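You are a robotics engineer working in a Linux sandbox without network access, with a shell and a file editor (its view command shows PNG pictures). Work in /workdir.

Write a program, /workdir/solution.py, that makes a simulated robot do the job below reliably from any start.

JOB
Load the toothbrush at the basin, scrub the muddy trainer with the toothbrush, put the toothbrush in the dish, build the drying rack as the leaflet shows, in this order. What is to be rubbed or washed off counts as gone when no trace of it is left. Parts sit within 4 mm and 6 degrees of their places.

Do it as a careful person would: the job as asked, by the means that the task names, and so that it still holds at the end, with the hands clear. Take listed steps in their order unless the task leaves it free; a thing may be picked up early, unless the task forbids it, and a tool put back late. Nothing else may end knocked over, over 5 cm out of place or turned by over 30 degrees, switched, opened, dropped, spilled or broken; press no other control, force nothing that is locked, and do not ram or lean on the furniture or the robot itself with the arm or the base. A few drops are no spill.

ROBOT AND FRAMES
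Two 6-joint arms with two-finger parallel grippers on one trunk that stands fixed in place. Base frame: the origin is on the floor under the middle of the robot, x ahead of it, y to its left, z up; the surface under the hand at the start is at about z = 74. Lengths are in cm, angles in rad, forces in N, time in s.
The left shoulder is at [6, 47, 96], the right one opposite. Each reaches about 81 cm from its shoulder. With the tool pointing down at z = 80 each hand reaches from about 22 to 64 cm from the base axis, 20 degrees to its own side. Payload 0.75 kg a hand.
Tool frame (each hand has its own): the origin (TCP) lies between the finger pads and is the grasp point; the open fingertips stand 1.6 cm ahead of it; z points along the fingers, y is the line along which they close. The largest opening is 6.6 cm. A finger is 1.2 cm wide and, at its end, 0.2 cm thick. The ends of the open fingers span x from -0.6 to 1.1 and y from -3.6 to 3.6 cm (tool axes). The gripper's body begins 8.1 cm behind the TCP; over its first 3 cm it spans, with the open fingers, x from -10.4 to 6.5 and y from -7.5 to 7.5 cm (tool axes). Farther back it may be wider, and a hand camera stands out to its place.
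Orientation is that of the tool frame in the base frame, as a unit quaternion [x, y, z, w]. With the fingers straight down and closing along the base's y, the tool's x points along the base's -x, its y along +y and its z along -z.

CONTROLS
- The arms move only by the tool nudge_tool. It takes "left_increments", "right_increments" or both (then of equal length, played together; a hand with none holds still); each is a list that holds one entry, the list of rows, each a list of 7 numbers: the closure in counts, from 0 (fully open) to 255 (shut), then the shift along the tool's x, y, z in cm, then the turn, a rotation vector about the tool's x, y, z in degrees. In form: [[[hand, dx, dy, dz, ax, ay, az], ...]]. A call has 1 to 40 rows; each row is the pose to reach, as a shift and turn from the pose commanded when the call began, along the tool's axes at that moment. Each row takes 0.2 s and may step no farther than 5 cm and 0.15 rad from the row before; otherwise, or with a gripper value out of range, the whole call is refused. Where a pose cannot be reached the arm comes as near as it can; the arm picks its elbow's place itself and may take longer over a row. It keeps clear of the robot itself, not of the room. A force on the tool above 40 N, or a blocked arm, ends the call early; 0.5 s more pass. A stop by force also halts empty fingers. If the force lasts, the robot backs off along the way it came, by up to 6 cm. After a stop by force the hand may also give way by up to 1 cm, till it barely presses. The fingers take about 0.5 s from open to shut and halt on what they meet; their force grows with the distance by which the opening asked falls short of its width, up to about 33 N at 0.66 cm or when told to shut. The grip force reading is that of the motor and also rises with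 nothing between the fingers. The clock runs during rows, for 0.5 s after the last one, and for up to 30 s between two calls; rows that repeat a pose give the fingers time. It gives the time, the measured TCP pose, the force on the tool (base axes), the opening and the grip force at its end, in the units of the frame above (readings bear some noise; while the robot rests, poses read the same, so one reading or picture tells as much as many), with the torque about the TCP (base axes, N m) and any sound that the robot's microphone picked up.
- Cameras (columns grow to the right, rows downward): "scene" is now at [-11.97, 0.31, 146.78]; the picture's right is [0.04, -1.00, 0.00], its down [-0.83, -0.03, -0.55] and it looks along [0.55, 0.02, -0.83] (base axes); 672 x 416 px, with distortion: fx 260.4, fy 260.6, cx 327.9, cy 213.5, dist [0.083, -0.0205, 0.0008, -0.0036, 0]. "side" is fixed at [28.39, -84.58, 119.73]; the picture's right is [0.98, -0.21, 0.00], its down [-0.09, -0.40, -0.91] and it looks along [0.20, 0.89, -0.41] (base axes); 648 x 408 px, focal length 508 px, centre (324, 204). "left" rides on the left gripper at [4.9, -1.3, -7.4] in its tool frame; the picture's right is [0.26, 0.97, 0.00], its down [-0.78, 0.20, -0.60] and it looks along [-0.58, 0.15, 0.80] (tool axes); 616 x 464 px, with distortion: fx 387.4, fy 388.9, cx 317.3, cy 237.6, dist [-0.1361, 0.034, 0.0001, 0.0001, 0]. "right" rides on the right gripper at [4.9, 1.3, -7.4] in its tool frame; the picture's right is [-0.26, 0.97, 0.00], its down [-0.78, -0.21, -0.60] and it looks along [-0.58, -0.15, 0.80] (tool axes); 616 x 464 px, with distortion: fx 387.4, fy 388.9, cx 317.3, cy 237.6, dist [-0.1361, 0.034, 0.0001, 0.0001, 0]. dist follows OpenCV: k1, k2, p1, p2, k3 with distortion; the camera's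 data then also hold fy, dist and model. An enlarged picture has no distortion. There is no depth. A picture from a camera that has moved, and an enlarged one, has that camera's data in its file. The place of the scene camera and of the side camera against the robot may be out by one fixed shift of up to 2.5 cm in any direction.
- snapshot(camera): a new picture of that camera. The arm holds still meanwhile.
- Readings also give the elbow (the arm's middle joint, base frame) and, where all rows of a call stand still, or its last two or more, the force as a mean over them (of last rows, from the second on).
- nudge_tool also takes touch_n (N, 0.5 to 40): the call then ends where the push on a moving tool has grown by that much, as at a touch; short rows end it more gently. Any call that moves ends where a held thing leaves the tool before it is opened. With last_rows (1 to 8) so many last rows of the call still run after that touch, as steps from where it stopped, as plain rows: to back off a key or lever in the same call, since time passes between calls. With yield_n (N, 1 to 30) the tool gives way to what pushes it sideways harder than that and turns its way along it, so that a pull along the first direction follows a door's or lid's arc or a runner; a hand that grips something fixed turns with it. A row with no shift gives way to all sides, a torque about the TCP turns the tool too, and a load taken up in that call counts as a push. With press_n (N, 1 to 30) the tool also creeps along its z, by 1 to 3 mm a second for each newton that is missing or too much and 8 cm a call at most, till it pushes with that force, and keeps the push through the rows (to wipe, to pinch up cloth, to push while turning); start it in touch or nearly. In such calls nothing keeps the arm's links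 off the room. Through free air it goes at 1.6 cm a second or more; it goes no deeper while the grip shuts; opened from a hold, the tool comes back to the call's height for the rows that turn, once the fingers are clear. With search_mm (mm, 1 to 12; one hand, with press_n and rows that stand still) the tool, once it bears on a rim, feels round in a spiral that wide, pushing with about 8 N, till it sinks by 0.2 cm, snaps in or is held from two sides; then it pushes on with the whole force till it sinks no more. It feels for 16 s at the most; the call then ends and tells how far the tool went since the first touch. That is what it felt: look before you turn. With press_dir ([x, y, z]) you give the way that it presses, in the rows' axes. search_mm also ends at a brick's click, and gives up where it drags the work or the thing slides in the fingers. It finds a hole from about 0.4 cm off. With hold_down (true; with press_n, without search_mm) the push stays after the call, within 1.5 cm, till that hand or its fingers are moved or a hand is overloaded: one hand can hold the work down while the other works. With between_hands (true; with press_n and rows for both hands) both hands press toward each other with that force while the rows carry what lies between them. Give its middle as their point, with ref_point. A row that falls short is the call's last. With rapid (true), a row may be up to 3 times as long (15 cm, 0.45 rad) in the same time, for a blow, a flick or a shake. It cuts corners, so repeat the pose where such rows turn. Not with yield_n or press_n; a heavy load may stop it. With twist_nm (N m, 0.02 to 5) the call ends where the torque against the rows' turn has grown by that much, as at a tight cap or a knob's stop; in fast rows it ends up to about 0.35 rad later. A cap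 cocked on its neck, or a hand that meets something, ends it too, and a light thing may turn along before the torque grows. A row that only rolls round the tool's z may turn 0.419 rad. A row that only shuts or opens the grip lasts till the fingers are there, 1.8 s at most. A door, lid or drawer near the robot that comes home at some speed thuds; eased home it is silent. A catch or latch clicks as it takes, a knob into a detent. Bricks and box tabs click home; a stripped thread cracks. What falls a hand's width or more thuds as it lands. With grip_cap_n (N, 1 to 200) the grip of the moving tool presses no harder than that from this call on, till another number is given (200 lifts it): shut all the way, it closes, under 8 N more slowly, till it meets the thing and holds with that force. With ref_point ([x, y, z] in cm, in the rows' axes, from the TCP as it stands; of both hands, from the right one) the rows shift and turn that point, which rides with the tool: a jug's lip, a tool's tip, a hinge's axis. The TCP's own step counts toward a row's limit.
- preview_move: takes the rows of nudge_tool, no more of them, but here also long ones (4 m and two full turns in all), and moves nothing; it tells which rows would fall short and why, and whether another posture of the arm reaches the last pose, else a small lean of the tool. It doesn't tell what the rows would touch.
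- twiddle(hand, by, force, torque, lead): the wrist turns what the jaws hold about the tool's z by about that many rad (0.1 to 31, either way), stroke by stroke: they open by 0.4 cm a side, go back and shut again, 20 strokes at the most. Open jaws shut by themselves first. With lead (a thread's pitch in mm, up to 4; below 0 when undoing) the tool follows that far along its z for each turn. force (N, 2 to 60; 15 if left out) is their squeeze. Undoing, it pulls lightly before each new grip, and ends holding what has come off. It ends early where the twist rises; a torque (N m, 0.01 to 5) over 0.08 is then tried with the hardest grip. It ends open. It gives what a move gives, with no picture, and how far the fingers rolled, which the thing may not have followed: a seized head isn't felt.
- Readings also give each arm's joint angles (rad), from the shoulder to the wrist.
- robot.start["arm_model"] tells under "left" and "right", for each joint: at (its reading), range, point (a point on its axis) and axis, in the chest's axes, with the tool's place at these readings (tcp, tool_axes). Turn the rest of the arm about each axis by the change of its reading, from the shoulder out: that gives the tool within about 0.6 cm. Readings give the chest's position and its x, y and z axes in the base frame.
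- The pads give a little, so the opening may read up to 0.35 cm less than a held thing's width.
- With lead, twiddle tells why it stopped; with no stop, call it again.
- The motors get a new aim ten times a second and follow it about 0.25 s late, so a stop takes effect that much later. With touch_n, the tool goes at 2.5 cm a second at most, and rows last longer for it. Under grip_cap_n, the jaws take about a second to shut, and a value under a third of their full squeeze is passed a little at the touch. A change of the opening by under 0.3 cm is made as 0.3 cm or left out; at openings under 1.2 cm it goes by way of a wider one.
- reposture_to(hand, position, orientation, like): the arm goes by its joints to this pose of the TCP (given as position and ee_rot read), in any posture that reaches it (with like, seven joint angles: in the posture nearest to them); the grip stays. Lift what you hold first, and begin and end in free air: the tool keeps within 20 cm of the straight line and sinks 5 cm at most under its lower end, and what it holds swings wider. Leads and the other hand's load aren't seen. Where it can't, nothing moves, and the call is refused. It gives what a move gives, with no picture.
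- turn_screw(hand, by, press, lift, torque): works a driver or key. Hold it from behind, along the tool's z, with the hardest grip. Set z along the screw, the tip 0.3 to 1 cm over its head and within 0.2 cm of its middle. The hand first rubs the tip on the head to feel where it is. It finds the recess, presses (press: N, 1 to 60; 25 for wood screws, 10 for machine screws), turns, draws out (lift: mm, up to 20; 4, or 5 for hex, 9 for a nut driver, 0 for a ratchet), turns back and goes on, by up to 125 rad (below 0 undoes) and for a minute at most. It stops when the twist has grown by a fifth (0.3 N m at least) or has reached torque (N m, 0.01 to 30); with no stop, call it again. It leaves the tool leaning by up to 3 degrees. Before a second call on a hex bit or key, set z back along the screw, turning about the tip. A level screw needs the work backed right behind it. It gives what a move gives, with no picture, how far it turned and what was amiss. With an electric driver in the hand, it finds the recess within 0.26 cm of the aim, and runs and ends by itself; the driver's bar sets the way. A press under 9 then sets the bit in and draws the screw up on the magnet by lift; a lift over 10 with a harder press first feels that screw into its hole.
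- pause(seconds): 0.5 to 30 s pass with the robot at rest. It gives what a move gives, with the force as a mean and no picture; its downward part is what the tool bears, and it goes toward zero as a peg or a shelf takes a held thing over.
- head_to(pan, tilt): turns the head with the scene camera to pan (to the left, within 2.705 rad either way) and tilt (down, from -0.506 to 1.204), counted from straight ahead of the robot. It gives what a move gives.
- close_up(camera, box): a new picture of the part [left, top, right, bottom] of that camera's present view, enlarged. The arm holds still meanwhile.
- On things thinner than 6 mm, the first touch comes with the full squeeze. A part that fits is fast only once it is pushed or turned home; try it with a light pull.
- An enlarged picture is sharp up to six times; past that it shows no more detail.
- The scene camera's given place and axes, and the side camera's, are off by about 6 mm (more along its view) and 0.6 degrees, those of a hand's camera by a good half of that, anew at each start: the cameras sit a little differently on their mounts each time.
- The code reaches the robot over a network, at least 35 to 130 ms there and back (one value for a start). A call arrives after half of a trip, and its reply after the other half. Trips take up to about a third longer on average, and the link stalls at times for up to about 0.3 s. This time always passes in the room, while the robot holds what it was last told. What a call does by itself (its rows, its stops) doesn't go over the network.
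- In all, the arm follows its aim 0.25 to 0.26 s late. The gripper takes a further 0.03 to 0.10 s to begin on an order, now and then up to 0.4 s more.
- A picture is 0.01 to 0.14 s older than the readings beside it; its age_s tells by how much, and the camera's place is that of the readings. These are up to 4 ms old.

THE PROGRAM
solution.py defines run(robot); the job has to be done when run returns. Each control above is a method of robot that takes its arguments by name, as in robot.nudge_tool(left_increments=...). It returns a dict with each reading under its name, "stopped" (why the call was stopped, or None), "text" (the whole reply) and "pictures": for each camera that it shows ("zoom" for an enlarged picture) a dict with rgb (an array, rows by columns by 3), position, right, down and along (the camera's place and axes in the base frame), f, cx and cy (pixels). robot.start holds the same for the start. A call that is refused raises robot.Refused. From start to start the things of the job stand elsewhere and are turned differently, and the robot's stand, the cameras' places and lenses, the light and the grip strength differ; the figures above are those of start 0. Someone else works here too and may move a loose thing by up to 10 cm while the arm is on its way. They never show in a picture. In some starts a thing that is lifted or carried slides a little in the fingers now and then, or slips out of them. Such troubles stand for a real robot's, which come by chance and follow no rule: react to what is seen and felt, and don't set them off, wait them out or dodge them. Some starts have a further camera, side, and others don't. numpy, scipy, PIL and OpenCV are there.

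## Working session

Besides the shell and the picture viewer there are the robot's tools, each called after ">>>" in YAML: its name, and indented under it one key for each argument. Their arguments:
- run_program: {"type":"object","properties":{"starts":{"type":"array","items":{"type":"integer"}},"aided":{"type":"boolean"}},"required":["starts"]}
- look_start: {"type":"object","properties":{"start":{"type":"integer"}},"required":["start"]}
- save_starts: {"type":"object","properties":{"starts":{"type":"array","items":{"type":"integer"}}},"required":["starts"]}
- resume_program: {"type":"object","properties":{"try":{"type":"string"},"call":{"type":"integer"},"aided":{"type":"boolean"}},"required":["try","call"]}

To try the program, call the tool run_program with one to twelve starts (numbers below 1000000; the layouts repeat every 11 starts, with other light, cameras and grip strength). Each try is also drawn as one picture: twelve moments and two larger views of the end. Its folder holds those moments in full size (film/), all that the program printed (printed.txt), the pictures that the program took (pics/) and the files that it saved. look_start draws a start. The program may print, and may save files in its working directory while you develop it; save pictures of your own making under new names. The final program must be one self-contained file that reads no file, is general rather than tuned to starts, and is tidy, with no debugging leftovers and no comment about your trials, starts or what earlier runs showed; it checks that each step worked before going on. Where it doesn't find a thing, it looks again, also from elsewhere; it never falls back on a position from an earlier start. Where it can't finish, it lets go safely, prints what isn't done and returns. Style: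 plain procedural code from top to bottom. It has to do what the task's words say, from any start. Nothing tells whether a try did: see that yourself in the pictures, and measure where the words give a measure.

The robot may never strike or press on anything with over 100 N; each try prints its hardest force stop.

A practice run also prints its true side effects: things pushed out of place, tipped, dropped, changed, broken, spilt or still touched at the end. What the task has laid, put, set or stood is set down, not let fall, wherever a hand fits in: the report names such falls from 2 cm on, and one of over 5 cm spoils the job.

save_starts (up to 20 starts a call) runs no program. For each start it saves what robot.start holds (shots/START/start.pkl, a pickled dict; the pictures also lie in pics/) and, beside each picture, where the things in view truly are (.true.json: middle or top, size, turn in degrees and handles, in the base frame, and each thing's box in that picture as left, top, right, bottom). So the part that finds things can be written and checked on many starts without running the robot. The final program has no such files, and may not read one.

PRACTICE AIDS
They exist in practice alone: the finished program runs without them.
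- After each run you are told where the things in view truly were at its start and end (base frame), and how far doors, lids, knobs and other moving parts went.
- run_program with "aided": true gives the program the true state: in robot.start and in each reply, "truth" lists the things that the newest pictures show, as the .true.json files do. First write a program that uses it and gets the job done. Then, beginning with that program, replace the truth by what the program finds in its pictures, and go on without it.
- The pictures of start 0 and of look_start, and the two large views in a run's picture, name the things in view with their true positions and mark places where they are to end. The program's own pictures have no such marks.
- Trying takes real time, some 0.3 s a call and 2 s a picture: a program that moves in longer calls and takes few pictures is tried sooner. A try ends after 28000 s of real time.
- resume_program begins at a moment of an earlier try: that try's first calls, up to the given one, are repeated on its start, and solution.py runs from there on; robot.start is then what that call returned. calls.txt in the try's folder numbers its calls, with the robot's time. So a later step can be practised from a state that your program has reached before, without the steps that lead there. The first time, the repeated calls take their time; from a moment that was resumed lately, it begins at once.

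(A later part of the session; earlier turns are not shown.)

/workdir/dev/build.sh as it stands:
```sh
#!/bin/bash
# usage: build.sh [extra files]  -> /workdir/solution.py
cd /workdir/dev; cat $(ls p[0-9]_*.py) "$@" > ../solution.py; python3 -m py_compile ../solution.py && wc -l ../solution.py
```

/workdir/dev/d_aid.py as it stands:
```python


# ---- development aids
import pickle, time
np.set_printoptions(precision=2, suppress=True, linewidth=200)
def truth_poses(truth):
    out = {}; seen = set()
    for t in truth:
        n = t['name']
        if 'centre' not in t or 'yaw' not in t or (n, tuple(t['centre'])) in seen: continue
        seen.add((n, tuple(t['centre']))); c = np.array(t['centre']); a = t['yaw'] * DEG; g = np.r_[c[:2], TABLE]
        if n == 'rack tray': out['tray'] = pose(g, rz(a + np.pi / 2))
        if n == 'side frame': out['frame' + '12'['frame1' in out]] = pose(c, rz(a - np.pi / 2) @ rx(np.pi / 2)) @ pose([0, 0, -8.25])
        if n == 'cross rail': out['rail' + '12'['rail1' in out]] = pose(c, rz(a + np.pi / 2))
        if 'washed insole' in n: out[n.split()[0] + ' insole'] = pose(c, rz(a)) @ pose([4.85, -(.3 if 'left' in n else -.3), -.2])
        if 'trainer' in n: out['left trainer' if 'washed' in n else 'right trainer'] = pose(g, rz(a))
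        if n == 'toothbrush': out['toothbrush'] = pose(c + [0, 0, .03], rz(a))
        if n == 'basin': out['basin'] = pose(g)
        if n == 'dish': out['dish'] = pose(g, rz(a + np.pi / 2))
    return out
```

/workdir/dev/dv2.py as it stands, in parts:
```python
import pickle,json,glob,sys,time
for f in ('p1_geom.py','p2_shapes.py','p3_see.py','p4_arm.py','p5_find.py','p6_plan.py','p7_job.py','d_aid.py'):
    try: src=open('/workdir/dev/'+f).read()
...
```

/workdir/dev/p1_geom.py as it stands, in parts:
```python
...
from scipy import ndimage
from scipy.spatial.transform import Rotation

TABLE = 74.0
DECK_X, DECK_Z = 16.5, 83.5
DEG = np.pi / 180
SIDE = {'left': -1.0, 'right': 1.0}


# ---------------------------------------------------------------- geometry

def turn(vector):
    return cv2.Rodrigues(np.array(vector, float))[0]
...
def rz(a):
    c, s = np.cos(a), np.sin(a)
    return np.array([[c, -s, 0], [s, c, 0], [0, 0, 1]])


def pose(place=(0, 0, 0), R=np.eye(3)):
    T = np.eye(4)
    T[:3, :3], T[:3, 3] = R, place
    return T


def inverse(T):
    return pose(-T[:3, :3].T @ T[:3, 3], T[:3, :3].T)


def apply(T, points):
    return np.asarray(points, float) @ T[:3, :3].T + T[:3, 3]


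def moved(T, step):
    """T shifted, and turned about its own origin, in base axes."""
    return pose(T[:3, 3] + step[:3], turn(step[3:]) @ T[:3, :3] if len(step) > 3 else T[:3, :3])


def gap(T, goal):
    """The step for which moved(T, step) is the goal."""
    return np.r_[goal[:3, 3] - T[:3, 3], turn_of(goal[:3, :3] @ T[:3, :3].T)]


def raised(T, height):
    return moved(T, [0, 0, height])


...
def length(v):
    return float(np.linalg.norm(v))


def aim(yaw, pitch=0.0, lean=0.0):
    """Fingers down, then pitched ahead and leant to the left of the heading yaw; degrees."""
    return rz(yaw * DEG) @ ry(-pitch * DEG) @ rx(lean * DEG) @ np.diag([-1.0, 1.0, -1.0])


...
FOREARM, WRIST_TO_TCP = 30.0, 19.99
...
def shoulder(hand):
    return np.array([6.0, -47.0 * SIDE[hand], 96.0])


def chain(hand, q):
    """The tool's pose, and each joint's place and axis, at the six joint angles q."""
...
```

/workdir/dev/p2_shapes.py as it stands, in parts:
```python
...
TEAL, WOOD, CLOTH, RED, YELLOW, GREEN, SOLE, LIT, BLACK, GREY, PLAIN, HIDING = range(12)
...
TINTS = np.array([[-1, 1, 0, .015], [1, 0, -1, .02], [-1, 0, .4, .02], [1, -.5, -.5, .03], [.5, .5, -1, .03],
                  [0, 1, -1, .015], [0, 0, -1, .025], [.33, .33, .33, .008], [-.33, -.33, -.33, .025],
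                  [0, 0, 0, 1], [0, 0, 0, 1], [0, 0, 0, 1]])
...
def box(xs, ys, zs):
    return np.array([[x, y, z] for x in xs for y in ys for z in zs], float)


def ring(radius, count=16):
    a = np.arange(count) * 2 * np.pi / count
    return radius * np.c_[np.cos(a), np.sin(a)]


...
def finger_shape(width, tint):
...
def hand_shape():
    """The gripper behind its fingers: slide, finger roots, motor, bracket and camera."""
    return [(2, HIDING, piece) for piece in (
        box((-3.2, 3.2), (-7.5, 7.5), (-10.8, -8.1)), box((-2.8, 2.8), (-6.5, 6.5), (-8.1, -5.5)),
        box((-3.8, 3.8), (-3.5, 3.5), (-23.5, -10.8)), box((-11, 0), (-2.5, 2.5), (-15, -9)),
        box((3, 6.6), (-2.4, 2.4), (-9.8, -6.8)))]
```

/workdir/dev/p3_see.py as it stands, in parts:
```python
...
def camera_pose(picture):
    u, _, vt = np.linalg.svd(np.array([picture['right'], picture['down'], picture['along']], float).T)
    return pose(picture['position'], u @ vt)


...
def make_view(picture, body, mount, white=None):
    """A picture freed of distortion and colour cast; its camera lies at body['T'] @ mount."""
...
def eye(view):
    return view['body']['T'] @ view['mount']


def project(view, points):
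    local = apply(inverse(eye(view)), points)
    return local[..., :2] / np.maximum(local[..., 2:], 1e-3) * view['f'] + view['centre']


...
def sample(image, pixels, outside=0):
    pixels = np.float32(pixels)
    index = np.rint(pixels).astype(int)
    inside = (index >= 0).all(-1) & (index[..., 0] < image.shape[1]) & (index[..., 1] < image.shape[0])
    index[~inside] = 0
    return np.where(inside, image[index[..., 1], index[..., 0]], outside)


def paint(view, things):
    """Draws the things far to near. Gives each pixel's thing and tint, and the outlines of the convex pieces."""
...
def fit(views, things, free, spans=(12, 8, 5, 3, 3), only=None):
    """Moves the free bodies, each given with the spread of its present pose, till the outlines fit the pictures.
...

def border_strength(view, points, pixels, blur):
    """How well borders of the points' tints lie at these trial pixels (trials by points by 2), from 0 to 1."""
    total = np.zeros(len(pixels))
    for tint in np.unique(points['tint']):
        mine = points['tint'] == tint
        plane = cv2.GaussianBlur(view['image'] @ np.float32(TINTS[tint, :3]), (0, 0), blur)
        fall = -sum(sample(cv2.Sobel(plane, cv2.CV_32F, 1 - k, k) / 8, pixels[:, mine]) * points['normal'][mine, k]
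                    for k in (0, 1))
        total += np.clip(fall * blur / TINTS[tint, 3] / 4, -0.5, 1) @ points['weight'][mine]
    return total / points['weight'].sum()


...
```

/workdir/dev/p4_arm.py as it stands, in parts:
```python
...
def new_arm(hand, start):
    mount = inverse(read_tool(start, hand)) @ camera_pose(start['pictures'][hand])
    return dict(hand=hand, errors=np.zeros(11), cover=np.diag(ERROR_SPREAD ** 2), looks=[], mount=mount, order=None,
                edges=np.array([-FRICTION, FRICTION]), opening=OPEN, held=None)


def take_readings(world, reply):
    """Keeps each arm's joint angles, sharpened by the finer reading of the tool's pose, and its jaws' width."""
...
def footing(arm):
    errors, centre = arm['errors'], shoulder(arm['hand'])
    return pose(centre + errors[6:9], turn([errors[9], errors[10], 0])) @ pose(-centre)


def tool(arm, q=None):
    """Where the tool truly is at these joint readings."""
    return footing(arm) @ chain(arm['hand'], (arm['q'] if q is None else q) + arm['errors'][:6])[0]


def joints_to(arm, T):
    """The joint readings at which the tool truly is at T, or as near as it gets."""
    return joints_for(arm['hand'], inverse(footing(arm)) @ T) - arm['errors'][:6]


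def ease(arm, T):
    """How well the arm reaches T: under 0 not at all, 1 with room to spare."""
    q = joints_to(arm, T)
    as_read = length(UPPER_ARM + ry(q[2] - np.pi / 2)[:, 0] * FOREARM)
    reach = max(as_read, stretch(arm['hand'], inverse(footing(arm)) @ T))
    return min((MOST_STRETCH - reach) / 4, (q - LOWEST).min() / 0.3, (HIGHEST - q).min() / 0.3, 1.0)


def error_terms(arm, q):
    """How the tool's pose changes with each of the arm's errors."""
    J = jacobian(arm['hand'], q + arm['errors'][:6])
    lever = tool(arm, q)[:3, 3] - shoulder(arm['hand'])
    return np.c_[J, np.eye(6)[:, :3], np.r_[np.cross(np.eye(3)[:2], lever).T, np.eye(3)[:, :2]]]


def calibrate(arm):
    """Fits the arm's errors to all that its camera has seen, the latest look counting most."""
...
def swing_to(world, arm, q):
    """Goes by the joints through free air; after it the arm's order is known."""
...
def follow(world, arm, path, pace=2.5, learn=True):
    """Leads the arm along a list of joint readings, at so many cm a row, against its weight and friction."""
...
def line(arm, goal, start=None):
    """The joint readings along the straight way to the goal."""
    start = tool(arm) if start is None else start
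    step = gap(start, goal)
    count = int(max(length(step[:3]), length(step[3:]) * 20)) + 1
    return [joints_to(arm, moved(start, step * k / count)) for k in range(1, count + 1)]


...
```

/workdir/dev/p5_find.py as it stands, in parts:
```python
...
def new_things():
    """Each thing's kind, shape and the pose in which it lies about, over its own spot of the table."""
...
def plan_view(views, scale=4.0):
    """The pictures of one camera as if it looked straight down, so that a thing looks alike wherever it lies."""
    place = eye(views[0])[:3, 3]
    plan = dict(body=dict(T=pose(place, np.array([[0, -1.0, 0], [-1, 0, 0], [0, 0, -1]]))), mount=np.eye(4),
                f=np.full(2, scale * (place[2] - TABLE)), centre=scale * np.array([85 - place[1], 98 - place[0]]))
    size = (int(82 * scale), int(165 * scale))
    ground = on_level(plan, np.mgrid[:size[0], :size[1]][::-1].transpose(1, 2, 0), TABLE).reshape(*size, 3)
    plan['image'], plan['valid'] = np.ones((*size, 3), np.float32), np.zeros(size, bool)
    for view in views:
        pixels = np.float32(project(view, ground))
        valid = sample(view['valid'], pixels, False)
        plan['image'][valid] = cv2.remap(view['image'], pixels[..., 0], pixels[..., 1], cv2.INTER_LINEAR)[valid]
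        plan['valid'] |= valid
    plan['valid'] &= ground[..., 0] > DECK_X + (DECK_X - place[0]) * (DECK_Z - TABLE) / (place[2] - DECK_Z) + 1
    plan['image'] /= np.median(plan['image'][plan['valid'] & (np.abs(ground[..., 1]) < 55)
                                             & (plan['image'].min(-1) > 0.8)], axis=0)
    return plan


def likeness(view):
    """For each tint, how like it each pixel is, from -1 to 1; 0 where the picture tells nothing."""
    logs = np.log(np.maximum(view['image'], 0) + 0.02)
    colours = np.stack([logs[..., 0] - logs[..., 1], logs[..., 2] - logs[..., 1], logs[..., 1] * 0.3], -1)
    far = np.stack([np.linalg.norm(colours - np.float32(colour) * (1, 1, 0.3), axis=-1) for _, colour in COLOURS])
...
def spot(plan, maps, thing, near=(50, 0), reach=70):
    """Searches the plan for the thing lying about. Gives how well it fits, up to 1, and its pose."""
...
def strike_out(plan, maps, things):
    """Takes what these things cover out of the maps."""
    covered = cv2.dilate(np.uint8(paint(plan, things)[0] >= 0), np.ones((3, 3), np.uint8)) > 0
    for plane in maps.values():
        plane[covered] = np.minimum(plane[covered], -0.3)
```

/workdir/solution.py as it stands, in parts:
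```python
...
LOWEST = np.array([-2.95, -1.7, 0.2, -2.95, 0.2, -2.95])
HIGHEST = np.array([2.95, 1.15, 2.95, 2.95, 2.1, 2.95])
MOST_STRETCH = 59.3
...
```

View /workdir/m.png

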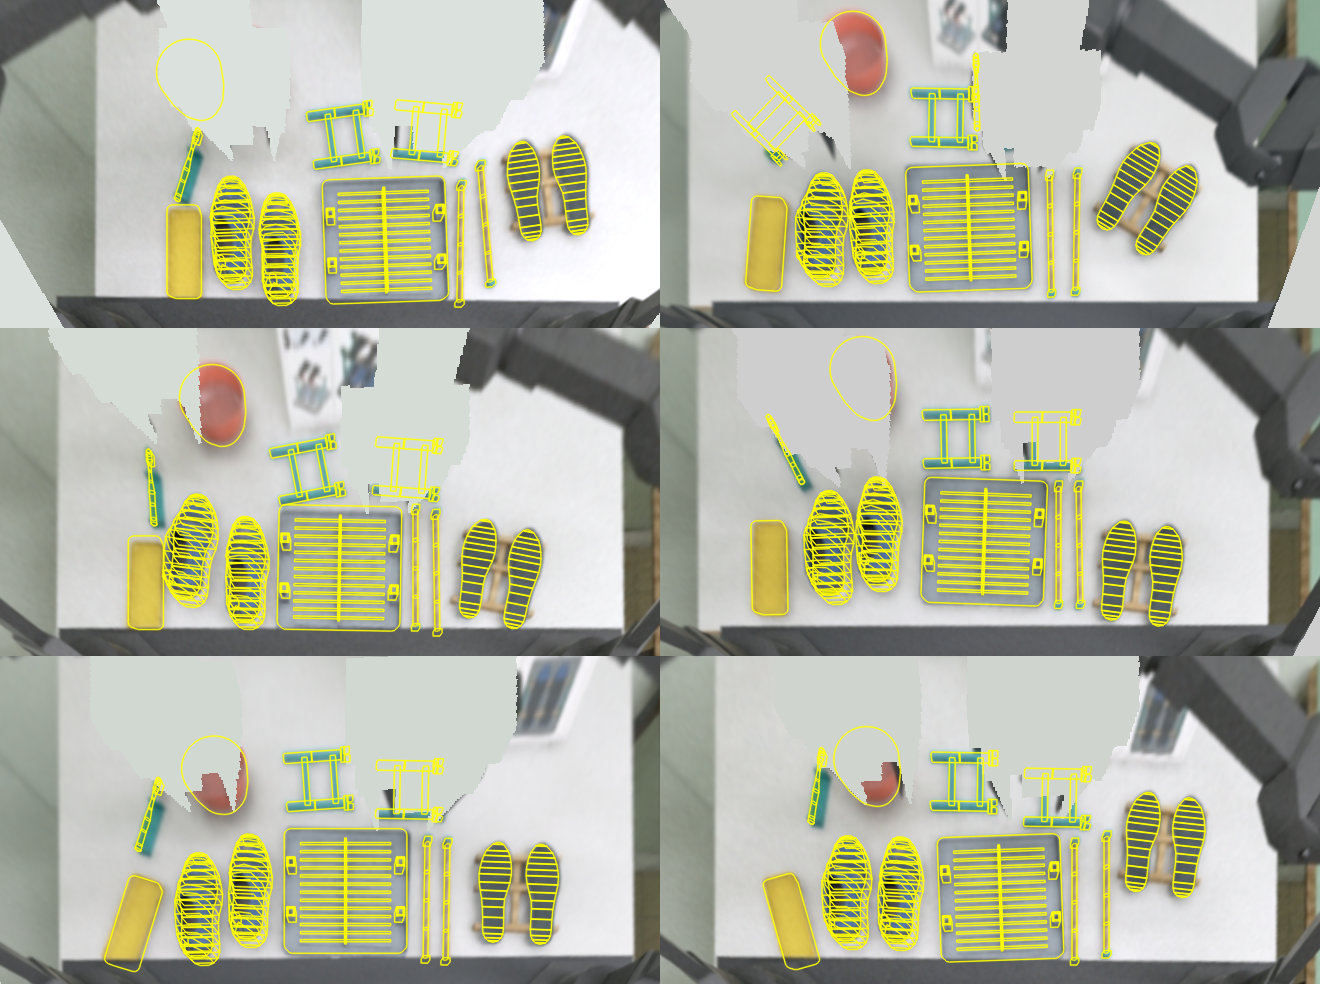

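```bash
cd /workdir/dev; python3 - <<'E'
s=open('p3_see.py').read()
s=s[:s.index('def border_strength')].rstrip()+'\n'
open('p3_see.py','w').write(s)
s=open('p5_find.py').read()
s=s.replace('''                                             & (plan['image'].min(-1) > 0.8)], axis=0)
    return plan''','''                                             & (plan['image'].min(-1) > 0.8)], axis=0)
    white = plan['valid'] & (plan['image'].min(-1) > 0.72) & (np.ptp(plan['image'], axis=-1) < 0.07)
    patches, _ = ndimage.label(ndimage.binary_opening(white, iterations=3))
    areas = np.bincount(patches.ravel())
    top = np.argwhere((patches > 0) & (areas[patches] > 0.1 * areas[1:].max(initial=0)))
    plan['valid'][:, :max(top[:, 1].min(initial=size[1]) - 4, 0)] = False
    plan['valid'][:, top[:, 1].max(initial=0) + 4:] = False
    return plan''')
s+='''

def roughly(view, things, body, cover):
    """Brings a body, known to that covariance, to where the things' colours fall on those of the picture."""
    labels, pieces = paint(view, things)
    random, maps = np.random.default_rng(0), likeness(view)
    places, tints = [], []
    for number, tint, pixels, corners in pieces:
        if tint in maps and (body is view['body'] or body is things[number]):
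            count = int(np.sqrt(min(cv2.contourArea(np.float32(pixels)), 40000)) / 3) + 1
            inner = apply(eye(view), random.dirichlet(np.full(len(corners), 1.2 / len(corners)), count) @ corners)
            inner = inner[sample(labels, project(view, inner), -1) == number * len(TINTS) + tint]
            places += list(inner)
            tints += [tint] * len(inner)
    if len(places) < 20:
        return
    chosen = random.permutation(len(places))[:600]
    places, tints = np.array(places)[chosen], np.array(tints)[chosen]
    centre, mean, spread, camera = body['T'][:3, 3], np.zeros(6), cover, inverse(eye(view))
    for blur in (10, 8, 6, 5, 4, 3, 2, 2):
        steps = random.multivariate_normal(mean, spread, 700)
        turns = Rotation.from_rotvec(steps[:, 3:]).as_matrix()
        if body is view['body']:
            trial = (places - centre - steps[:, None, :3]) @ turns + centre
        else:
            trial = (places - centre) @ turns.transpose(0, 2, 1) + centre + steps[:, None, :3]
        local = apply(camera, trial)
        pixels = local[..., :2] / np.maximum(local[..., 2:], 1) * view['f'] + view['centre']
        score = sum(sample(cv2.GaussianBlur(maps[tint], (0, 0), blur), pixels[:, tints == tint], -0.2).sum(1)
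                    for tint in set(tints)) / len(places)
        score -= 0.002 * np.einsum('ni,ij,nj->n', steps, np.linalg.inv(cover), steps)
        best = steps[np.argsort(-score)[:40]]
        mean, spread = best.mean(0), 1.3 * np.cov(best.T) + 0.001 * cover
    body['T'] = moved(body['T'], mean)


# ---------------------------------------------------------------- looking

ON_TABLE = np.array([1, 1, 0, 0, 0, 4 * DEG])
SCENE_SPREAD = np.r_[[1.5] * 3, [0.7 * DEG] * 3]


def known(world):
    return [thing for thing in world['things'].values() if thing['T'] is not None]


def corners_of(thing, T=None):
    return apply(thing['T'] if T is None else T, np.concatenate([piece[2] for piece in thing['shape']]))


def arm_shape(arm):
    """The whole arm as pieces in the base frame."""
    T, places = tool(arm), apply(footing(arm), chain(arm['hand'], arm['q'] + arm['errors'][:6])[1])
    ball = np.r_[box(*[(-2.8, 2.8)] * 3), 4.3 * np.eye(3), -4.3 * np.eye(3)]
    links = [np.r_[a + ball * size, b + ball] for a, b, size in ((places[1] - (0, 0, 8), places[1], 2),
                                                                 (places[1], places[2], 1.2), (*places[2:4], 1.5))]
    return [(3, HIDING, points) for points in links + [
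        apply(T, piece[2]) for piece in hand_shape() + finger_shape(arm['width'], HIDING)]]


def screen(view, shapes, margin):
    """Marks what these shapes hide, and so many pixels around it, as unseen."""
    hidden = np.uint8(paint(view, shapes)[0] >= 0)
    view['valid'] = view['valid'] & (cv2.dilate(hidden, np.ones((2 * margin + 1,) * 2, np.uint8)) == 0)
    return view


def scene_view(world, points=None):
    """The scene camera's picture; of the given points, an enlarged one."""
    scene, robot = world['scene'], world['robot']
    if points is None:
        picture = robot.snapshot(camera='scene')['pictures']['scene']
    else:
        lens = scene['lens']
        K = np.array([[lens['f'], 0, lens['cx']], [0, lens.get('fy', lens['f']), lens['cy']], [0, 0, 1]])
        pixels = cv2.projectPoints(apply(inverse(scene['T']), points), np.zeros(3), np.zeros(3), K,
                                   np.array(lens.get('dist', np.zeros(5)), float))[0][:, 0]
        size = np.array(lens['rgb'].shape[1::-1], float)
        half = size * np.clip(((np.ptp(pixels, axis=0) + 10) / size).max(), 1 / 6, 1) / 2
        middle = np.clip((pixels.min(0) + pixels.max(0)) / 2, half, size - half)
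        picture = robot.close_up(camera='scene', box=np.r_[middle - half, middle + half].tolist())['pictures']['zoom']
    view = make_view(picture, scene, np.eye(4))
    deck = dict(T=np.eye(4), shape=[(3, HIDING, box((0, DECK_X), (-70, 70), [DECK_Z]))])
    arms = [dict(T=np.eye(4), shape=arm_shape(arm)) for arm in world['arms'].values()]
    return screen(view, arms + [deck], int(view['f'][0] / 200))


def hand_view(world, arm, picture=None, q=None):
    picture = picture or world['robot'].snapshot(camera=arm['hand'])['pictures'][arm['hand']]
    q = arm['q'] if q is None else q
    view = make_view(picture, dict(T=tool(arm, q), q=q), arm['mount'])
    others = [dict(T=np.eye(4), shape=arm_shape(other)) for other in world['arms'].values() if other is not arm]
    return screen(view, others + [dict(T=view['body']['T'], shape=finger_shape(arm['width'], HIDING))], 5)


def spans_for(view, spread):
    """Search widths in pixels, from one that covers this spread of a hand's pose down to the finest."""
    widest = np.clip(3 * view['f'][0] * (spread[:3].max() / 20 + spread[3:].max()), 6, 24)
    return [span for span in (24, 16, 10, 6, 4, 3) if span <= widest * 1.3]


def localise(world, arm, view):
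    """Finds the hand's true pose from the things in its picture and learns from it. Tells whether they fitted."""
    body, things = view['body'], known(world)
    body['T'] = tool(arm, body['q'])
    A = error_terms(arm, body['q'])
    cover = A @ arm['cover'] @ A.T + np.diag(np.r_[[0.15] * 3, [0.3 * DEG] * 3] ** 2)
    spread = np.sqrt(np.diag(cover))
    if spread[:3].max() > 0.6:
        roughly(view, things, body, cover)
    steady = [thing for thing in things if thing is not arm['held']]
    spans = spans_for(view, spread)
    fit([view], things, [(body, spread)], spans[:-2], only=[thing for thing in steady if thing['kind'] != 'tray'])
    result = fit([view], things, [(body, np.r_[[1] * 3, [2 * DEG] * 3])], (6, 4, 3), only=steady)
    seen = result['seen'] * [thing is not arm['held'] for thing in things]
    note('localise', arm['hand'], gap(tool(arm, body['q']), body['T']) * [1, 1, 1, 57, 57, 57], seen.sum(), seen @ result['share'] / (seen.sum() + 1))
    if seen.sum() < 500 or seen @ result['share'] < 0.7 * seen.sum():
        body['T'] = tool(arm, body['q'])
        return False
    arm['looks'].append(dict(q=body['q'], T=body['T'], cover=result['cover']))
    calibrate(arm)
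    return True


def survey(world):
    """Finds all the things, and the scene camera's true pose by their sizes. Gives the names of those not found."""
    things, scene = world['things'], world['scene']
    plan = plan_view([scene_view(world)])
    maps = likeness(plan)
    for thing in things.values():
        score, thing['T'] = spot(plan, maps, thing)
        strike_out(plan, maps, [thing])
        if score < 0.2:
            thing['T'] = None
    found = known(world)
    views = [scene_view(world, corners_of(thing)) for thing in found]
    fit(views, found, [(thing, ON_TABLE) for thing in found if thing['kind'] != 'tray'], (20, 14, 8))
    for kind in ('trainer', 'insole'):
        pair = [thing for thing in found if thing['kind'] == kind]
        own = [view for view, thing in zip(views, found) if thing['kind'] == kind]
        poses = max((refitted(own, pair, order) for order in ([T['T'] for T in pair], [T['T'] for T in pair[::-1]])),
                    key=lambda trial: trial[0])[1]
        for thing, T in zip(pair, poses):
            thing['T'] = T
    free = [(thing, ON_TABLE) for thing in found if thing['kind'] != 'tray'] + [(scene, SCENE_SPREAD)]
    fit(views, found, free, (12, 8, 5), only=[thing for thing, _ in free])
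    if things['tray']['T'] is not None:
        seat_tray(views[:1], things['tray'])
    result = fit(views, found, [(thing, ON_TABLE) for thing in found] + [(scene, SCENE_SPREAD)], (5, 4, 3, 3))
    note('survey', result['share'])
    for thing, share in zip(found, result['share']):
        if share < 0.55:
            thing['T'] = None
    return [name for name, thing in things.items() if thing['T'] is None]


def refitted(views, things, poses):
    """How well the things fit from these poses on, and where they end."""
    trial = [dict(thing, T=T) for thing, T in zip(things, poses)]
    if not trial:
        return 0, []
    result = fit(views, trial, [(thing, ON_TABLE) for thing in trial], (12, 8, 5, 3, 2))
    note('refit', result['share'])
    return result['share'].mean(), [thing['T'] for thing in trial]


def seat_tray(views, tray):
    """The tray's ribs repeat and its outline is square, so it is fitted from several poses."""
    starts = [tray['T'] @ pose([x, 0, 0], rz(yaw)) for yaw in (0, np.pi / 2) for x in (0, -0.8, 0.8)]
    T = max((refitted(views, [tray], [T]) for T in starts), key=lambda trial: trial[0])[1][0]
    tray['T'] = T if T[0, 0] > 0 else T @ pose(R=rz(np.pi))
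'''
open('p5_find.py','w').write(s)
E
cat > p6_plan.py <<'E'


# ---------------------------------------------------------------- keeping clear

CELL, GRID_LOW, GRID_SIZE = 0.25, np.array([-20.0, -100.0]), (520, 800)


def cells(points):
    return (np.asarray(points)[..., :2] - GRID_LOW) / CELL


def skin(shape, spacing):
    """Points spread along the edges and over the faces of a shape's pieces."""
    points = []
    for _, _, corners in shape:
        for a, b, c in corners[ConvexHull(corners, qhull_options='QJ').simplices]:
            count = int(max(length(b - a), length(c - a), length(c - b)) / spacing * 1.5) + 1
            i, j = np.nonzero(np.add.outer(*[np.arange(count + 1)] * 2) <= count)
            points.append(a + np.outer(i, b - a) / count + np.outer(j, c - a) / count)
    points = np.concatenate(points)
    return points[np.unique(np.rint(points / spacing), axis=0, return_index=True)[1]]


BODY_SKIN = skin(hand_shape(), 1.5)
FINGER_SKIN = skin(finger_shape(0, HIDING)[2:], 0.45)


def heights(world, without=(), margin=0.25):
    """A map of how high things stand, each widened by the margin."""
    pieces = [box((-20, DECK_X), (-70, 70), [DECK_Z])]
    pieces += [np.c_[ring(11) + shoulder(hand)[:2], np.full(16, 103)] for hand in SIDE] + world['fixtures']
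    for thing in known(world):
        if not any(thing is other for other in without):
            pieces += [apply(thing['T'], piece[2]) for piece in thing['shape']]
    top = np.full(GRID_SIZE, TABLE, np.float32)
    for piece in sorted(pieces, key=lambda points: points[:, 2].max()):
        hull = cv2.convexHull(np.int32(np.rint(cells(piece)[:, ::-1] * 8)))
        cv2.fillConvexPoly(top, hull, float(piece[:, 2].max()), shift=3)
    size = 2 * int(margin / CELL) + 1
    return cv2.dilate(top, cv2.getStructuringElement(cv2.MORPH_ELLIPSE, (size, size)))


def above(top, points):
    """How far the lowest of the points is over the map."""
    return float((points[..., 2] - sample(top, cells(points)[..., ::-1], TABLE)).min())


def finger_points(opening):
    one = FINGER_SKIN + (0, opening / 2, 0)
    return np.r_[one, one * (1, -1, 1)]


def arm_points(arm, q):
    """The gripper's body and the underside of the forearm, in the base frame."""
    T, places, _ = chain(arm['hand'], q + arm['errors'][:6])
    fore = np.linspace(places[2], places[3], 12)[:, None] + box((-2.5, 2.5), (-2.5, 2.5), [-3.8])
    return apply(footing(arm), np.r_[apply(T, BODY_SKIN), fore.reshape(-1, 3)])


def load_points(arm):
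    """The fingers and what they hold, in the tool's frame."""
    points = finger_points(arm['opening'] if arm['held'] is None else arm['width'])[::3]
    if arm['held']:
        points = np.r_[points, apply(inverse(arm['grasp']), arm['held']['skin'])]
    return points


def within_reach(arm, T):
    """T, drawn toward the shoulder as far as the arm needs."""
    own = inverse(footing(arm)) @ T
    way = own[:3, 3] - own[:3, 2] * WRIST_TO_TCP - shoulder(arm['hand'])
    return moved(T, -way / length(way) * max(0, length(way) - MOST_STRETCH + 0.5))


def route(world, arm, goal):
    """A way by the joints to the goal, as low as keeps clear of everything; None where there is none."""
    top, load, start = heights(world, [arm['held']], 1.5), load_points(arm), tool(arm)
    other = next(other for other in world['arms'].values() if other is not arm)
    other = cKDTree(np.r_[arm_points(other, other['q']), apply(tool(other), load_points(other))])
    best, best_room = None, 0.2
    for level in (0, *range(78, 122, 3)):
        ends = [within_reach(arm, raised(T, max(level - T[2, 3], 0))) for T in (start, goal)]
        a, b = (np.clip(joints_to(arm, T), LOWEST, HIGHEST) for T in ends)
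        across = np.linspace(a, b, int(max(np.abs(b - a).max() / 0.06, length(gap(*ends)[:3]) / 1.5)) + 2)
        room = np.inf
        for q in across:
            points = np.r_[arm_points(arm, q), apply(tool(arm, q), load)]
            room = min(room, above(top, points), other.query(points[::4], distance_upper_bound=9)[0].min() - 3)
            if room < best_room:
                break
        else:
            rise = line(arm, ends[0]) if level > start[2, 3] else []
            best_room, best = room, (rise, list(across), line(arm, goal, ends[1]))
            if room > 2:
                break
    return best and [np.clip(q, LOWEST, HIGHEST) for part in best for q in part]


def travel(world, arm, goal, pace=3.0):
    path = route(world, arm, goal)
    if path is None:
        raise Trouble('no clear way for the %s arm' % arm['hand'])
    return follow(world, arm, path, pace)
E
python3 - <<'E'
s=open('/workdir/dev/p1_geom.py').read()
s=s.replace("from scipy.spatial.transform","from scipy.spatial import ConvexHull, cKDTree\nfrom scipy.spatial.transform")
s=s.replace("SIDE = {'left': -1.0, 'right': 1.0}\n","SIDE = {'left': -1.0, 'right': 1.0}\n\n\nclass Trouble(Exception):\n    \"\"\"A step didn't work out.\"\"\"\n")
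open('/workdir/dev/p1_geom.py','w').write(s)
E
cat > p7_job.py <<'E'


# ---------------------------------------------------------------- getting ready

def parking(arm):
    return pose([27, -62 * SIDE[arm['hand']], 108], aim(0))


def new_world(robot):
    picture = robot.start['pictures']['scene']
    world = dict(robot=robot, things=new_things(), fixtures=[], scene=dict(T=camera_pose(picture), lens=picture),
                 arms={hand: new_arm(hand, robot.start) for hand in SIDE})
    for thing in world['things'].values():
        thing['skin'] = skin(thing['shape'], 1.0 if thing['kind'] in ('trainer', 'insole', 'tray', 'basin') else 0.5)
    take_readings(world, robot.start)
    return world


def lookouts(world, arm):
    """Poses high over the things, unlike each other, from which the hand's camera sees many of them."""
    random, top = np.random.default_rng(0), heights(world, margin=5)
    marks = np.concatenate([apply(thing['T'], thing['skin'][np.linspace(0, len(thing['skin']) - 1, 12).astype(int)])
                            for thing in known(world)])
    found = []
    while len(found) < 300:
        place = random.uniform([26, -55, 90], [58, 55, 102])
        T = pose(place, aim(*random.uniform([-70, -25, -25], [70, 25, 25]) + [35 * SIDE[arm['hand']], 0, 0]))
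        if ease(arm, T) > 0.6 and above(top, apply(T, np.r_[BODY_SKIN, FINGER_SKIN])) > 7:
            local = apply(inverse(T @ arm['mount']), marks)
            x, y = (local[:, :2] / np.maximum(local[:, 2:], 1e-3)).T
            found.append((((np.abs(x) < 0.7) & (y > -0.55) & (y < 0.1) & (local[:, 2] < 45)).sum(), T))
    found = [T for _, T in sorted(found, key=lambda pair: -pair[0])[:150]]
    chosen = found[:1]
    while len(chosen) < 6:
        chosen.append(max(found, key=lambda T: min(
            length((joints_to(arm, T) - joints_to(arm, other)) * (2, 2, 1.5, 1, 1, 0.4)) for other in chosen)))
    return chosen


def learn_arm(world, arm):
    """Looks at the things from several poses, to learn where the hand's camera and the tool truly are."""
    pictures = []
    for T in lookouts(world, arm):
        swing_to(world, arm, joints_to(arm, T))
        pictures.append((world['robot'].snapshot(camera=arm['hand'])['pictures'][arm['hand']], arm['q']))
    swing_to(world, arm, joints_to(arm, parking(arm)))
    mount = dict(T=arm['mount'])
    fingers = dict(T=np.eye(4), shape=[piece for piece in finger_shape(arm['width'], BLACK)])
    result = fit([make_view(picture, mount, np.eye(4)) for picture, _ in pictures], [fingers],
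                 [(mount, np.r_[[0.3] * 3, [0.25 * DEG] * 3])], (30, 20, 12, 6, 3, 3))
    note('mount', gap(arm['mount'], mount['T']), result['share'])
    arm['mount'] = mount['T']
    views = [hand_view(world, arm, picture, q) for picture, q in pictures]
    for _ in range(2):
        views = [view for view in views if not localise(world, arm, view)]
    note('errors', arm['errors'] * np.r_[[57] * 6, 1, 1, 1, 57, 57])
    if len(arm['looks']) < 3:
        raise Trouble("the %s hand's camera doesn't see the things" % arm['hand'])


def get_ready(world):
    for arm in world['arms'].values():
        swing_to(world, arm, joints_to(arm, parking(arm)))
    missing = survey(world)
    if missing:
        raise Trouble('not found: ' + ', '.join(missing))
    for arm in world['arms'].values():
        learn_arm(world, arm)
E
cat >> d_aid.py <<'E'
NOTES = []
def note(*a):
    line_ = ' '.join(('%.2f' % x if isinstance(x, float) else str(x)) for x in a)
    NOTES.append(line_)
    with open('notes.txt', 'a') as f: f.write(line_ + '\n')
class Spy:
    """records every call for offline replay"""
    def __init__(self, robot):
        self.r = robot; self.start = robot.start; self.Refused = robot.Refused; self.log = [('start', {}, dict(robot.start))]; self.truth = robot.start.get('truth')
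    def __getattr__(self, n):
        f = getattr(self.r, n)
        def g(**k):
            r = f(**k); self.log.append((n, k, dict(r))); self.last = r; return r
        return g
    def dump(self): pickle.dump(self.log, open('log.pkl', 'wb'))
def save_world(world, name):
    pickle.dump({k: v for k, v in world.items() if k != 'robot'}, open(name + '.pkl', 'wb'))
    note('saved', name, 'after call', len(world['robot'].log) - 1)
E
cat > t_ready.py <<'E'

def run(robot):
    robot = Spy(robot)
    try:
        world = new_world(robot)
        get_ready(world)
        save_world(world, 'ready')
    except Trouble as e: print('TROUBLE', e)
    finally: robot.dump()
E
./build.sh d_aid.py t_ready.py
```

```text
1130 ../solution.py
```

>>> run_program:
  starts: [0,5,8]
  aided: true

```text
start 0: the program ran to its end; ended at 46 s after 41 calls; force stops 0; side effects: none; picture: runs/010_start0/film.png
truly, at the start (base frame, cm): toothbrush middle [51.9, 53.9, 76.0], turned 5.0 degrees; basin middle [67.3, 40.6, 77.0], turned -162.0 degrees; muddy trainer middle [35.5, 33.7, 79.3], turned 3.0 degrees; dish top [34.3, 61.7, 74.4], turned -88.0 degrees; rack tray middle [33.9, 10.9, 75.4], turned -89.0 degrees; side frame middle [63.0, 18.8, 74.6], turned 88.0 degrees; cross rail middle [37.3, -8.7, 74.9], turned -2.0 degrees; side frame middle [61.8, -2.9, 74.6], turned 92.0 degrees; cross rail middle [38.0, -15.4, 74.9], turned 0.0 degrees; washed trainer middle [35.0, 45.5, 79.3], turned 0.0 degrees; left washed insole middle [35.8, -23.7, 75.8], turned 1.0 degrees; right washed insole middle [36.0, -35.5, 75.8], turned 1.0 degrees; insole ball middle [44.9, -23.7, 75.8], turned to -0.0 degrees (shut -50.0, open 65.0); insole toe middle [50.2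, -24.0, 75.8], turned to 0.0 degrees (shut -50.0, open 65.0); brush rest middle [50.0, 53.7, 75.1], turned -85.0 degrees; insole rest middle [42.4, -29.5, 74.8], turned -89.0 degrees
truly, at the end (base frame, cm): toothbrush middle [51.9, 53.9, 76.0], turned 5.0 degrees; basin middle [67.3, 40.6, 77.0], turned -162.0 degrees; muddy trainer middle [35.5, 33.7, 79.3], turned 3.0 degrees; dish top [34.3, 61.7, 74.4], turned -88.0 degrees; rack tray middle [33.9, 10.9, 75.4], turned -89.0 degrees; side frame middle [63.0, 18.8, 74.6], turned 88.0 degrees; cross rail middle [37.3, -8.7, 74.9], turned -2.0 degrees; side frame middle [61.8, -2.9, 74.6], turned 92.0 degrees; cross rail middle [38.0, -15.4, 74.9], turned 0.0 degrees; washed trainer middle [35.0, 45.5, 79.3], turned 0.0 degrees; left washed insole middle [35.8, -23.7, 75.8], turned 1.0 degrees; right washed insole middle [36.0, -35.5, 75.8], turned 1.0 degrees; dish middle [34.3, 61.7, 74.8], turned -88.0 degrees; brush rest middle [50.0, 53.7, 75.1], turned -85.0 degrees
truly, parts that move: insole ball turns from -50 (shut) to 65 (open) degrees: -0 at the start, -0 to -0 on the way, -0 at the end; insole toe turns from -50 (shut) to 65 (open) degrees: 0 at the start, 0 to 0 on the way, 0 at the end; insole ball turns from -50 (shut) to 65 (open) degrees: -0 at the start, -0 to -0 on the way, -0 at the end; insole ball turns from -50 (shut) to 65 (open) degrees: -0 at the start, -0 to -0 on the way, -0 at the end; insole toe turns from -50 (shut) to 65 (open) degrees: 0 at the start, 0 to 0 on the way, 0 at the end; insole toe turns from -50 (shut) to 65 (open) degrees: 0 at the start, 0 to 0 on the way, 0 at the end

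start 5: the program ran to its end; ended at 9 s after 15 calls; force stops 0; side effects: none; picture: runs/010_start5/film.png
truly, at the start (base frame, cm): toothbrush middle [52.9, 36.1, 76.0], turned -17.0 degrees; basin middle [72.7, 20.8, 77.0], turned -34.0 degrees; muddy trainer middle [32.4, 14.2, 79.3], turned 0.0 degrees; dish top [31.5, 37.5, 74.4], turned -90.0 degrees; rack tray middle [35.2, -10.9, 75.4], turned -87.0 degrees; side frame middle [61.4, -0.7, 74.6], turned 99.0 degrees; cross rail middle [35.4, -29.5, 74.9], turned 0.0 degrees; side frame middle [62.8, -21.1, 74.6], turned 86.0 degrees; cross rail middle [40.2, -35.6, 74.9], turned 5.0 degrees; washed trainer middle [36.4, 25.6, 79.3], turned 1.0 degrees; left washed insole middle [42.0, -45.7, 75.8], turned 8.0 degrees; right washed insole middle [43.6, -57.4, 75.8], turned 8.0 degrees; dish middle [31.5, 37.5, 74.8], turned -90.0 degrees; brush rest middle [51.0, 36.7, 75.1], turned -107.0 degrees
truly, at the end (base frame, cm): toothbrush middle [52.9, 36.1, 76.0], turned -17.0 degrees; basin middle [72.7, 20.8, 77.0], turned -34.0 degrees; muddy trainer middle [32.4, 14.2, 79.3], turned 0.0 degrees; dish top [31.5, 37.5, 74.4], turned -90.0 degrees; rack tray middle [35.2, -10.9, 75.4], turned -87.0 degrees; side frame middle [61.4, -0.7, 74.6], turned 99.0 degrees; cross rail middle [35.4, -29.5, 74.9], turned 0.0 degrees; side frame middle [62.8, -21.1, 74.6], turned 86.0 degrees; cross rail middle [40.2, -35.6, 74.9], turned 5.0 degrees; washed trainer middle [36.4, 25.6, 79.3], turned 1.0 degrees; left washed insole middle [42.0, -45.7, 75.8], turned 8.0 degrees; right washed insole middle [43.6, -57.4, 75.8], turned 8.0 degrees; dish middle [31.5, 37.5, 74.8], turned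 -90.0 degrees; insole ball middle [52.6, -56.0, 75.8], turned to -0.0 degrees (shut -50.0, open 65.0); insole rest middle [49.2, -50.6, 74.8], turned -82.0 degrees; insole ball middle [51.0, -44.6, 75.8], turned to -0.0 degrees (shut -50.0, open 65.0)
truly, parts that move: insole ball turns from -50 (shut) to 65 (open) degrees: -0 at the start, -0 to -0 on the way, -0 at the end; insole ball turns from -50 (shut) to 65 (open) degrees: -0 at the start, -0 to -0 on the way, -0 at the end
TROUBLE not found: dish

start 8: the program ran to its end; ended at 46 s after 41 calls; force stops 0; side effects: none; picture: runs/010_start8/film.png
truly, at the start (base frame, cm): toothbrush middle [62.8, 51.1, 76.0], turned 27.0 degrees; basin middle [76.1, 32.0, 77.0], turned -11.0 degrees; muddy trainer middle [42.5, 28.6, 79.3], turned -3.0 degrees; dish top [35.5, 56.2, 74.4], turned -91.0 degrees; rack tray middle [41.6, 4.0, 75.4], turned -92.0 degrees; side frame middle [67.0, 10.8, 74.6], turned 90.0 degrees; cross rail middle [41.0, -14.0, 74.9], turned 0.0 degrees; side frame middle [66.3, -11.5, 74.6], turned 89.0 degrees; cross rail middle [41.0, -19.0, 74.9], turned 0.0 degrees; washed trainer middle [40.0, 40.5, 79.3], turned 0.0 degrees; left washed insole middle [28.4, -26.7, 75.8], turned -7.0 degrees; right washed insole middle [27.0, -38.4, 75.8], turned -7.0 degrees; insole ball middle [37.4, -28.0, 75.8], turned to -0.0 degrees (shut -50.0, open 65.0); insole toe middle [42.6, -28.9, 75.8], turned to 0.0 degrees (shut -50.0, open 65.0); insole rest middle [34.2, -33.3, 74.8], turned -97.0 degrees; insole ball middle [36.0, -39.4, 75.8], turned to -0.0 degrees (shut -50.0, open 65.0)
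truly, at the end (base frame, cm): toothbrush middle [62.8, 51.1, 76.0], turned 27.0 degrees; basin middle [76.1, 32.0, 77.0], turned -11.0 degrees; muddy trainer middle [42.5, 28.6, 79.3], turned -3.0 degrees; dish top [35.5, 56.2, 74.4], turned -91.0 degrees; rack tray middle [41.6, 4.0, 75.4], turned -92.0 degrees; side frame middle [67.0, 10.8, 74.6], turned 90.0 degrees; cross rail middle [41.0, -14.0, 74.9], turned 0.0 degrees; side frame middle [66.3, -11.5, 74.6], turned 89.0 degrees; cross rail middle [41.0, -19.0, 74.9], turned 0.0 degrees; washed trainer middle [40.0, 40.5, 79.3], turned 0.0 degrees; left washed insole middle [28.4, -26.7, 75.8], turned -7.0 degrees; right washed insole middle [27.0, -38.4, 75.8], turned -7.0 degrees; dish middle [35.5, 56.2, 74.8], turned -91.0 degrees; insole ball middle [36.0, -39.4, 75.8], turned to -0.0 degrees (shut -50.0, open 65.0); insole toe middle [41.3, -39.7, 75.8], turned to 0.0 degrees (shut -50.0, open 65.0); insole rest middle [34.2, -33.3, 74.8], turned -97.0 degrees
truly, parts that move: insole ball turns from -50 (shut) to 65 (open) degrees: -0 at the start, -0 to -0 on the way, -0 at the end; insole toe turns from -50 (shut) to 65 (open) degrees: 0 at the start, 0 to 0 on the way, 0 at the end; insole ball turns from -50 (shut) to 65 (open) degrees: -0 at the start, -0 to -0 on the way, -0 at the end; insole ball turns from -50 (shut) to 65 (open) degrees: -0 at the start, -0 to -0 on the way, -0 at the end; insole toe turns from -50 (shut) to 65 (open) degrees: 0 at the start, 0 to 0 on the way, 0 at the end; insole toe turns from -50 (shut) to 65 (open) degrees: 0 at the start, 0 to 0 on the way, 0 at the end
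```

```bash
cd /workdir/runs; ls | tail -3; cat 010_start0/notes.txt; tail -n 32 010_start5/notes.txt | grep -v refit; grep -v refit 010_start8/notes.txt
```

```text
010_start0
010_start5
010_start8
refit [0.93 0.85]
refit [0.62 0.58]
refit [0.72 0.5 ]
refit [0.45 0.33]
refit [0.97]
refit [0.97]
refit [0.55]
refit [0.16]
refit [0.19]
refit [0.22]
survey [0.98 0.94 0.98 0.96 0.95 0.93 0.93 1.   0.98 1.   1.   1.  ]
mount [-0.12 -0.11 -0.61 -0.   -0.   -0.  ] [0.89]
localise left [-1.3  -2.52  0.22 -4.11 -4.   -0.89] 3910.15 0.99
localise left [-1.27 -0.39  0.22 -0.78  0.07  0.81] 5051.11 0.89
localise left [ 0.07  0.13 -0.18 -0.05 -0.75 -0.02] 3616.33 0.93
localise left [-0.17  0.1   0.08 -0.23 -0.01 -0.22] 2686.78 0.94
localise left [-0.11 -0.01 -0.02  0.26 -0.53 -0.01] 3771.61 0.97
localise left [ 0.09 -0.02  0.04  0.15 -0.37  0.06] 2408.57 0.96
errors [ 0.87  0.51 -0.21 -2.7  -4.74  2.19 -1.78 -0.76 -0.24  0.03 -0.58]
mount [-0.17  0.24 -0.14 -0.    0.    0.  ] [0.82]
localise right [ 0.14 -0.62 -0.23 -0.46 -0.61  3.92] 5775.89 0.99
localise right [ 0.04 -0.21 -0.15 -0.16 -0.22 -0.28] 2090.85 0.96
localise right [-0.24  0.07 -0.1  -0.04  0.23 -0.06] 1097.28 0.99
localise right [-0.05 -0.01  0.06 -0.17 -0.24 -0.41] 1073.53 1.00
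localise right [-0.03 -0.03 -0.06 -0.03 -0.3   0.11] 1265.17 1.00
localise right [ 0.01 -0.04  0.    0.21  0.02  0.02] 5345.65 0.99
errors [ 0.3   0.2  -0.03 -0.6  -0.06 -3.38  0.08 -0.65 -0.36  0.15 -0.32]
saved ready after call 41
survey [1.   0.85 0.46 0.95 0.92 0.93 0.93 0.96 1.   0.94 1.   1.  ]
survey [1.   0.88 0.99 0.99 0.98 0.95 1.   0.99 0.98 0.99 1.   0.96]
mount [ 0.13  0.12 -0.3  -0.01  0.01  0.  ] [0.83]
localise left [ 1.93 -0.12  0.08 -3.42  2.62  4.06] 6365.93 0.99
localise left [ 0.67 -0.17 -0.24 -0.21  0.14  0.06] 2279.72 0.94
localise left [-0.01 -0.   -0.08  0.11 -0.14 -0.09] 2871.25 0.97
localise left [-0.    0.01 -0.01 -0.12  0.21  0.06] 4746.39 0.81
localise left [-0.14  0.02 -0.   -0.04 -0.09 -0.05] 2901.28 0.97
localise left [ 0.14 -0.01 -0.05 -0.13 -0.06 -0.01] 2801.71 0.91
errors [-1.22  0.12 -0.1   3.64 -1.3   1.99  1.53  0.21 -0.21 -0.13 -0.16]
mount [ 0.05 -0.12 -0.28 -0.    0.01  0.  ] [0.83]
localise right [ 1.97 -0.21 -0.67 -2.44  0.53  3.22] 4033.65 0.99
localise right [ 0.87 -0.5   0.97  0.32  0.03 -0.32] 5515.46 0.99
localise right [-0.25 -0.06 -0.22  0.02  0.31 -0.09] 4989.42 0.94
localise right [ 0.01 -0.1  -0.04 -0.07 -0.37  0.01] 1559.20 1.00
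localise right [ 0.04  0.    0.04 -0.05 -0.09  0.1 ] 3372.54 0.93
localise right [-0.09  0.04 -0.01 -0.08 -0.22 -0.02] 5043.00 1.00
errors [ 0.53 -0.16  0.5  -1.96  2.04 -1.56  2.88  0.2  -0.21 -0.01 -0.13]
saved ready after call 41
```

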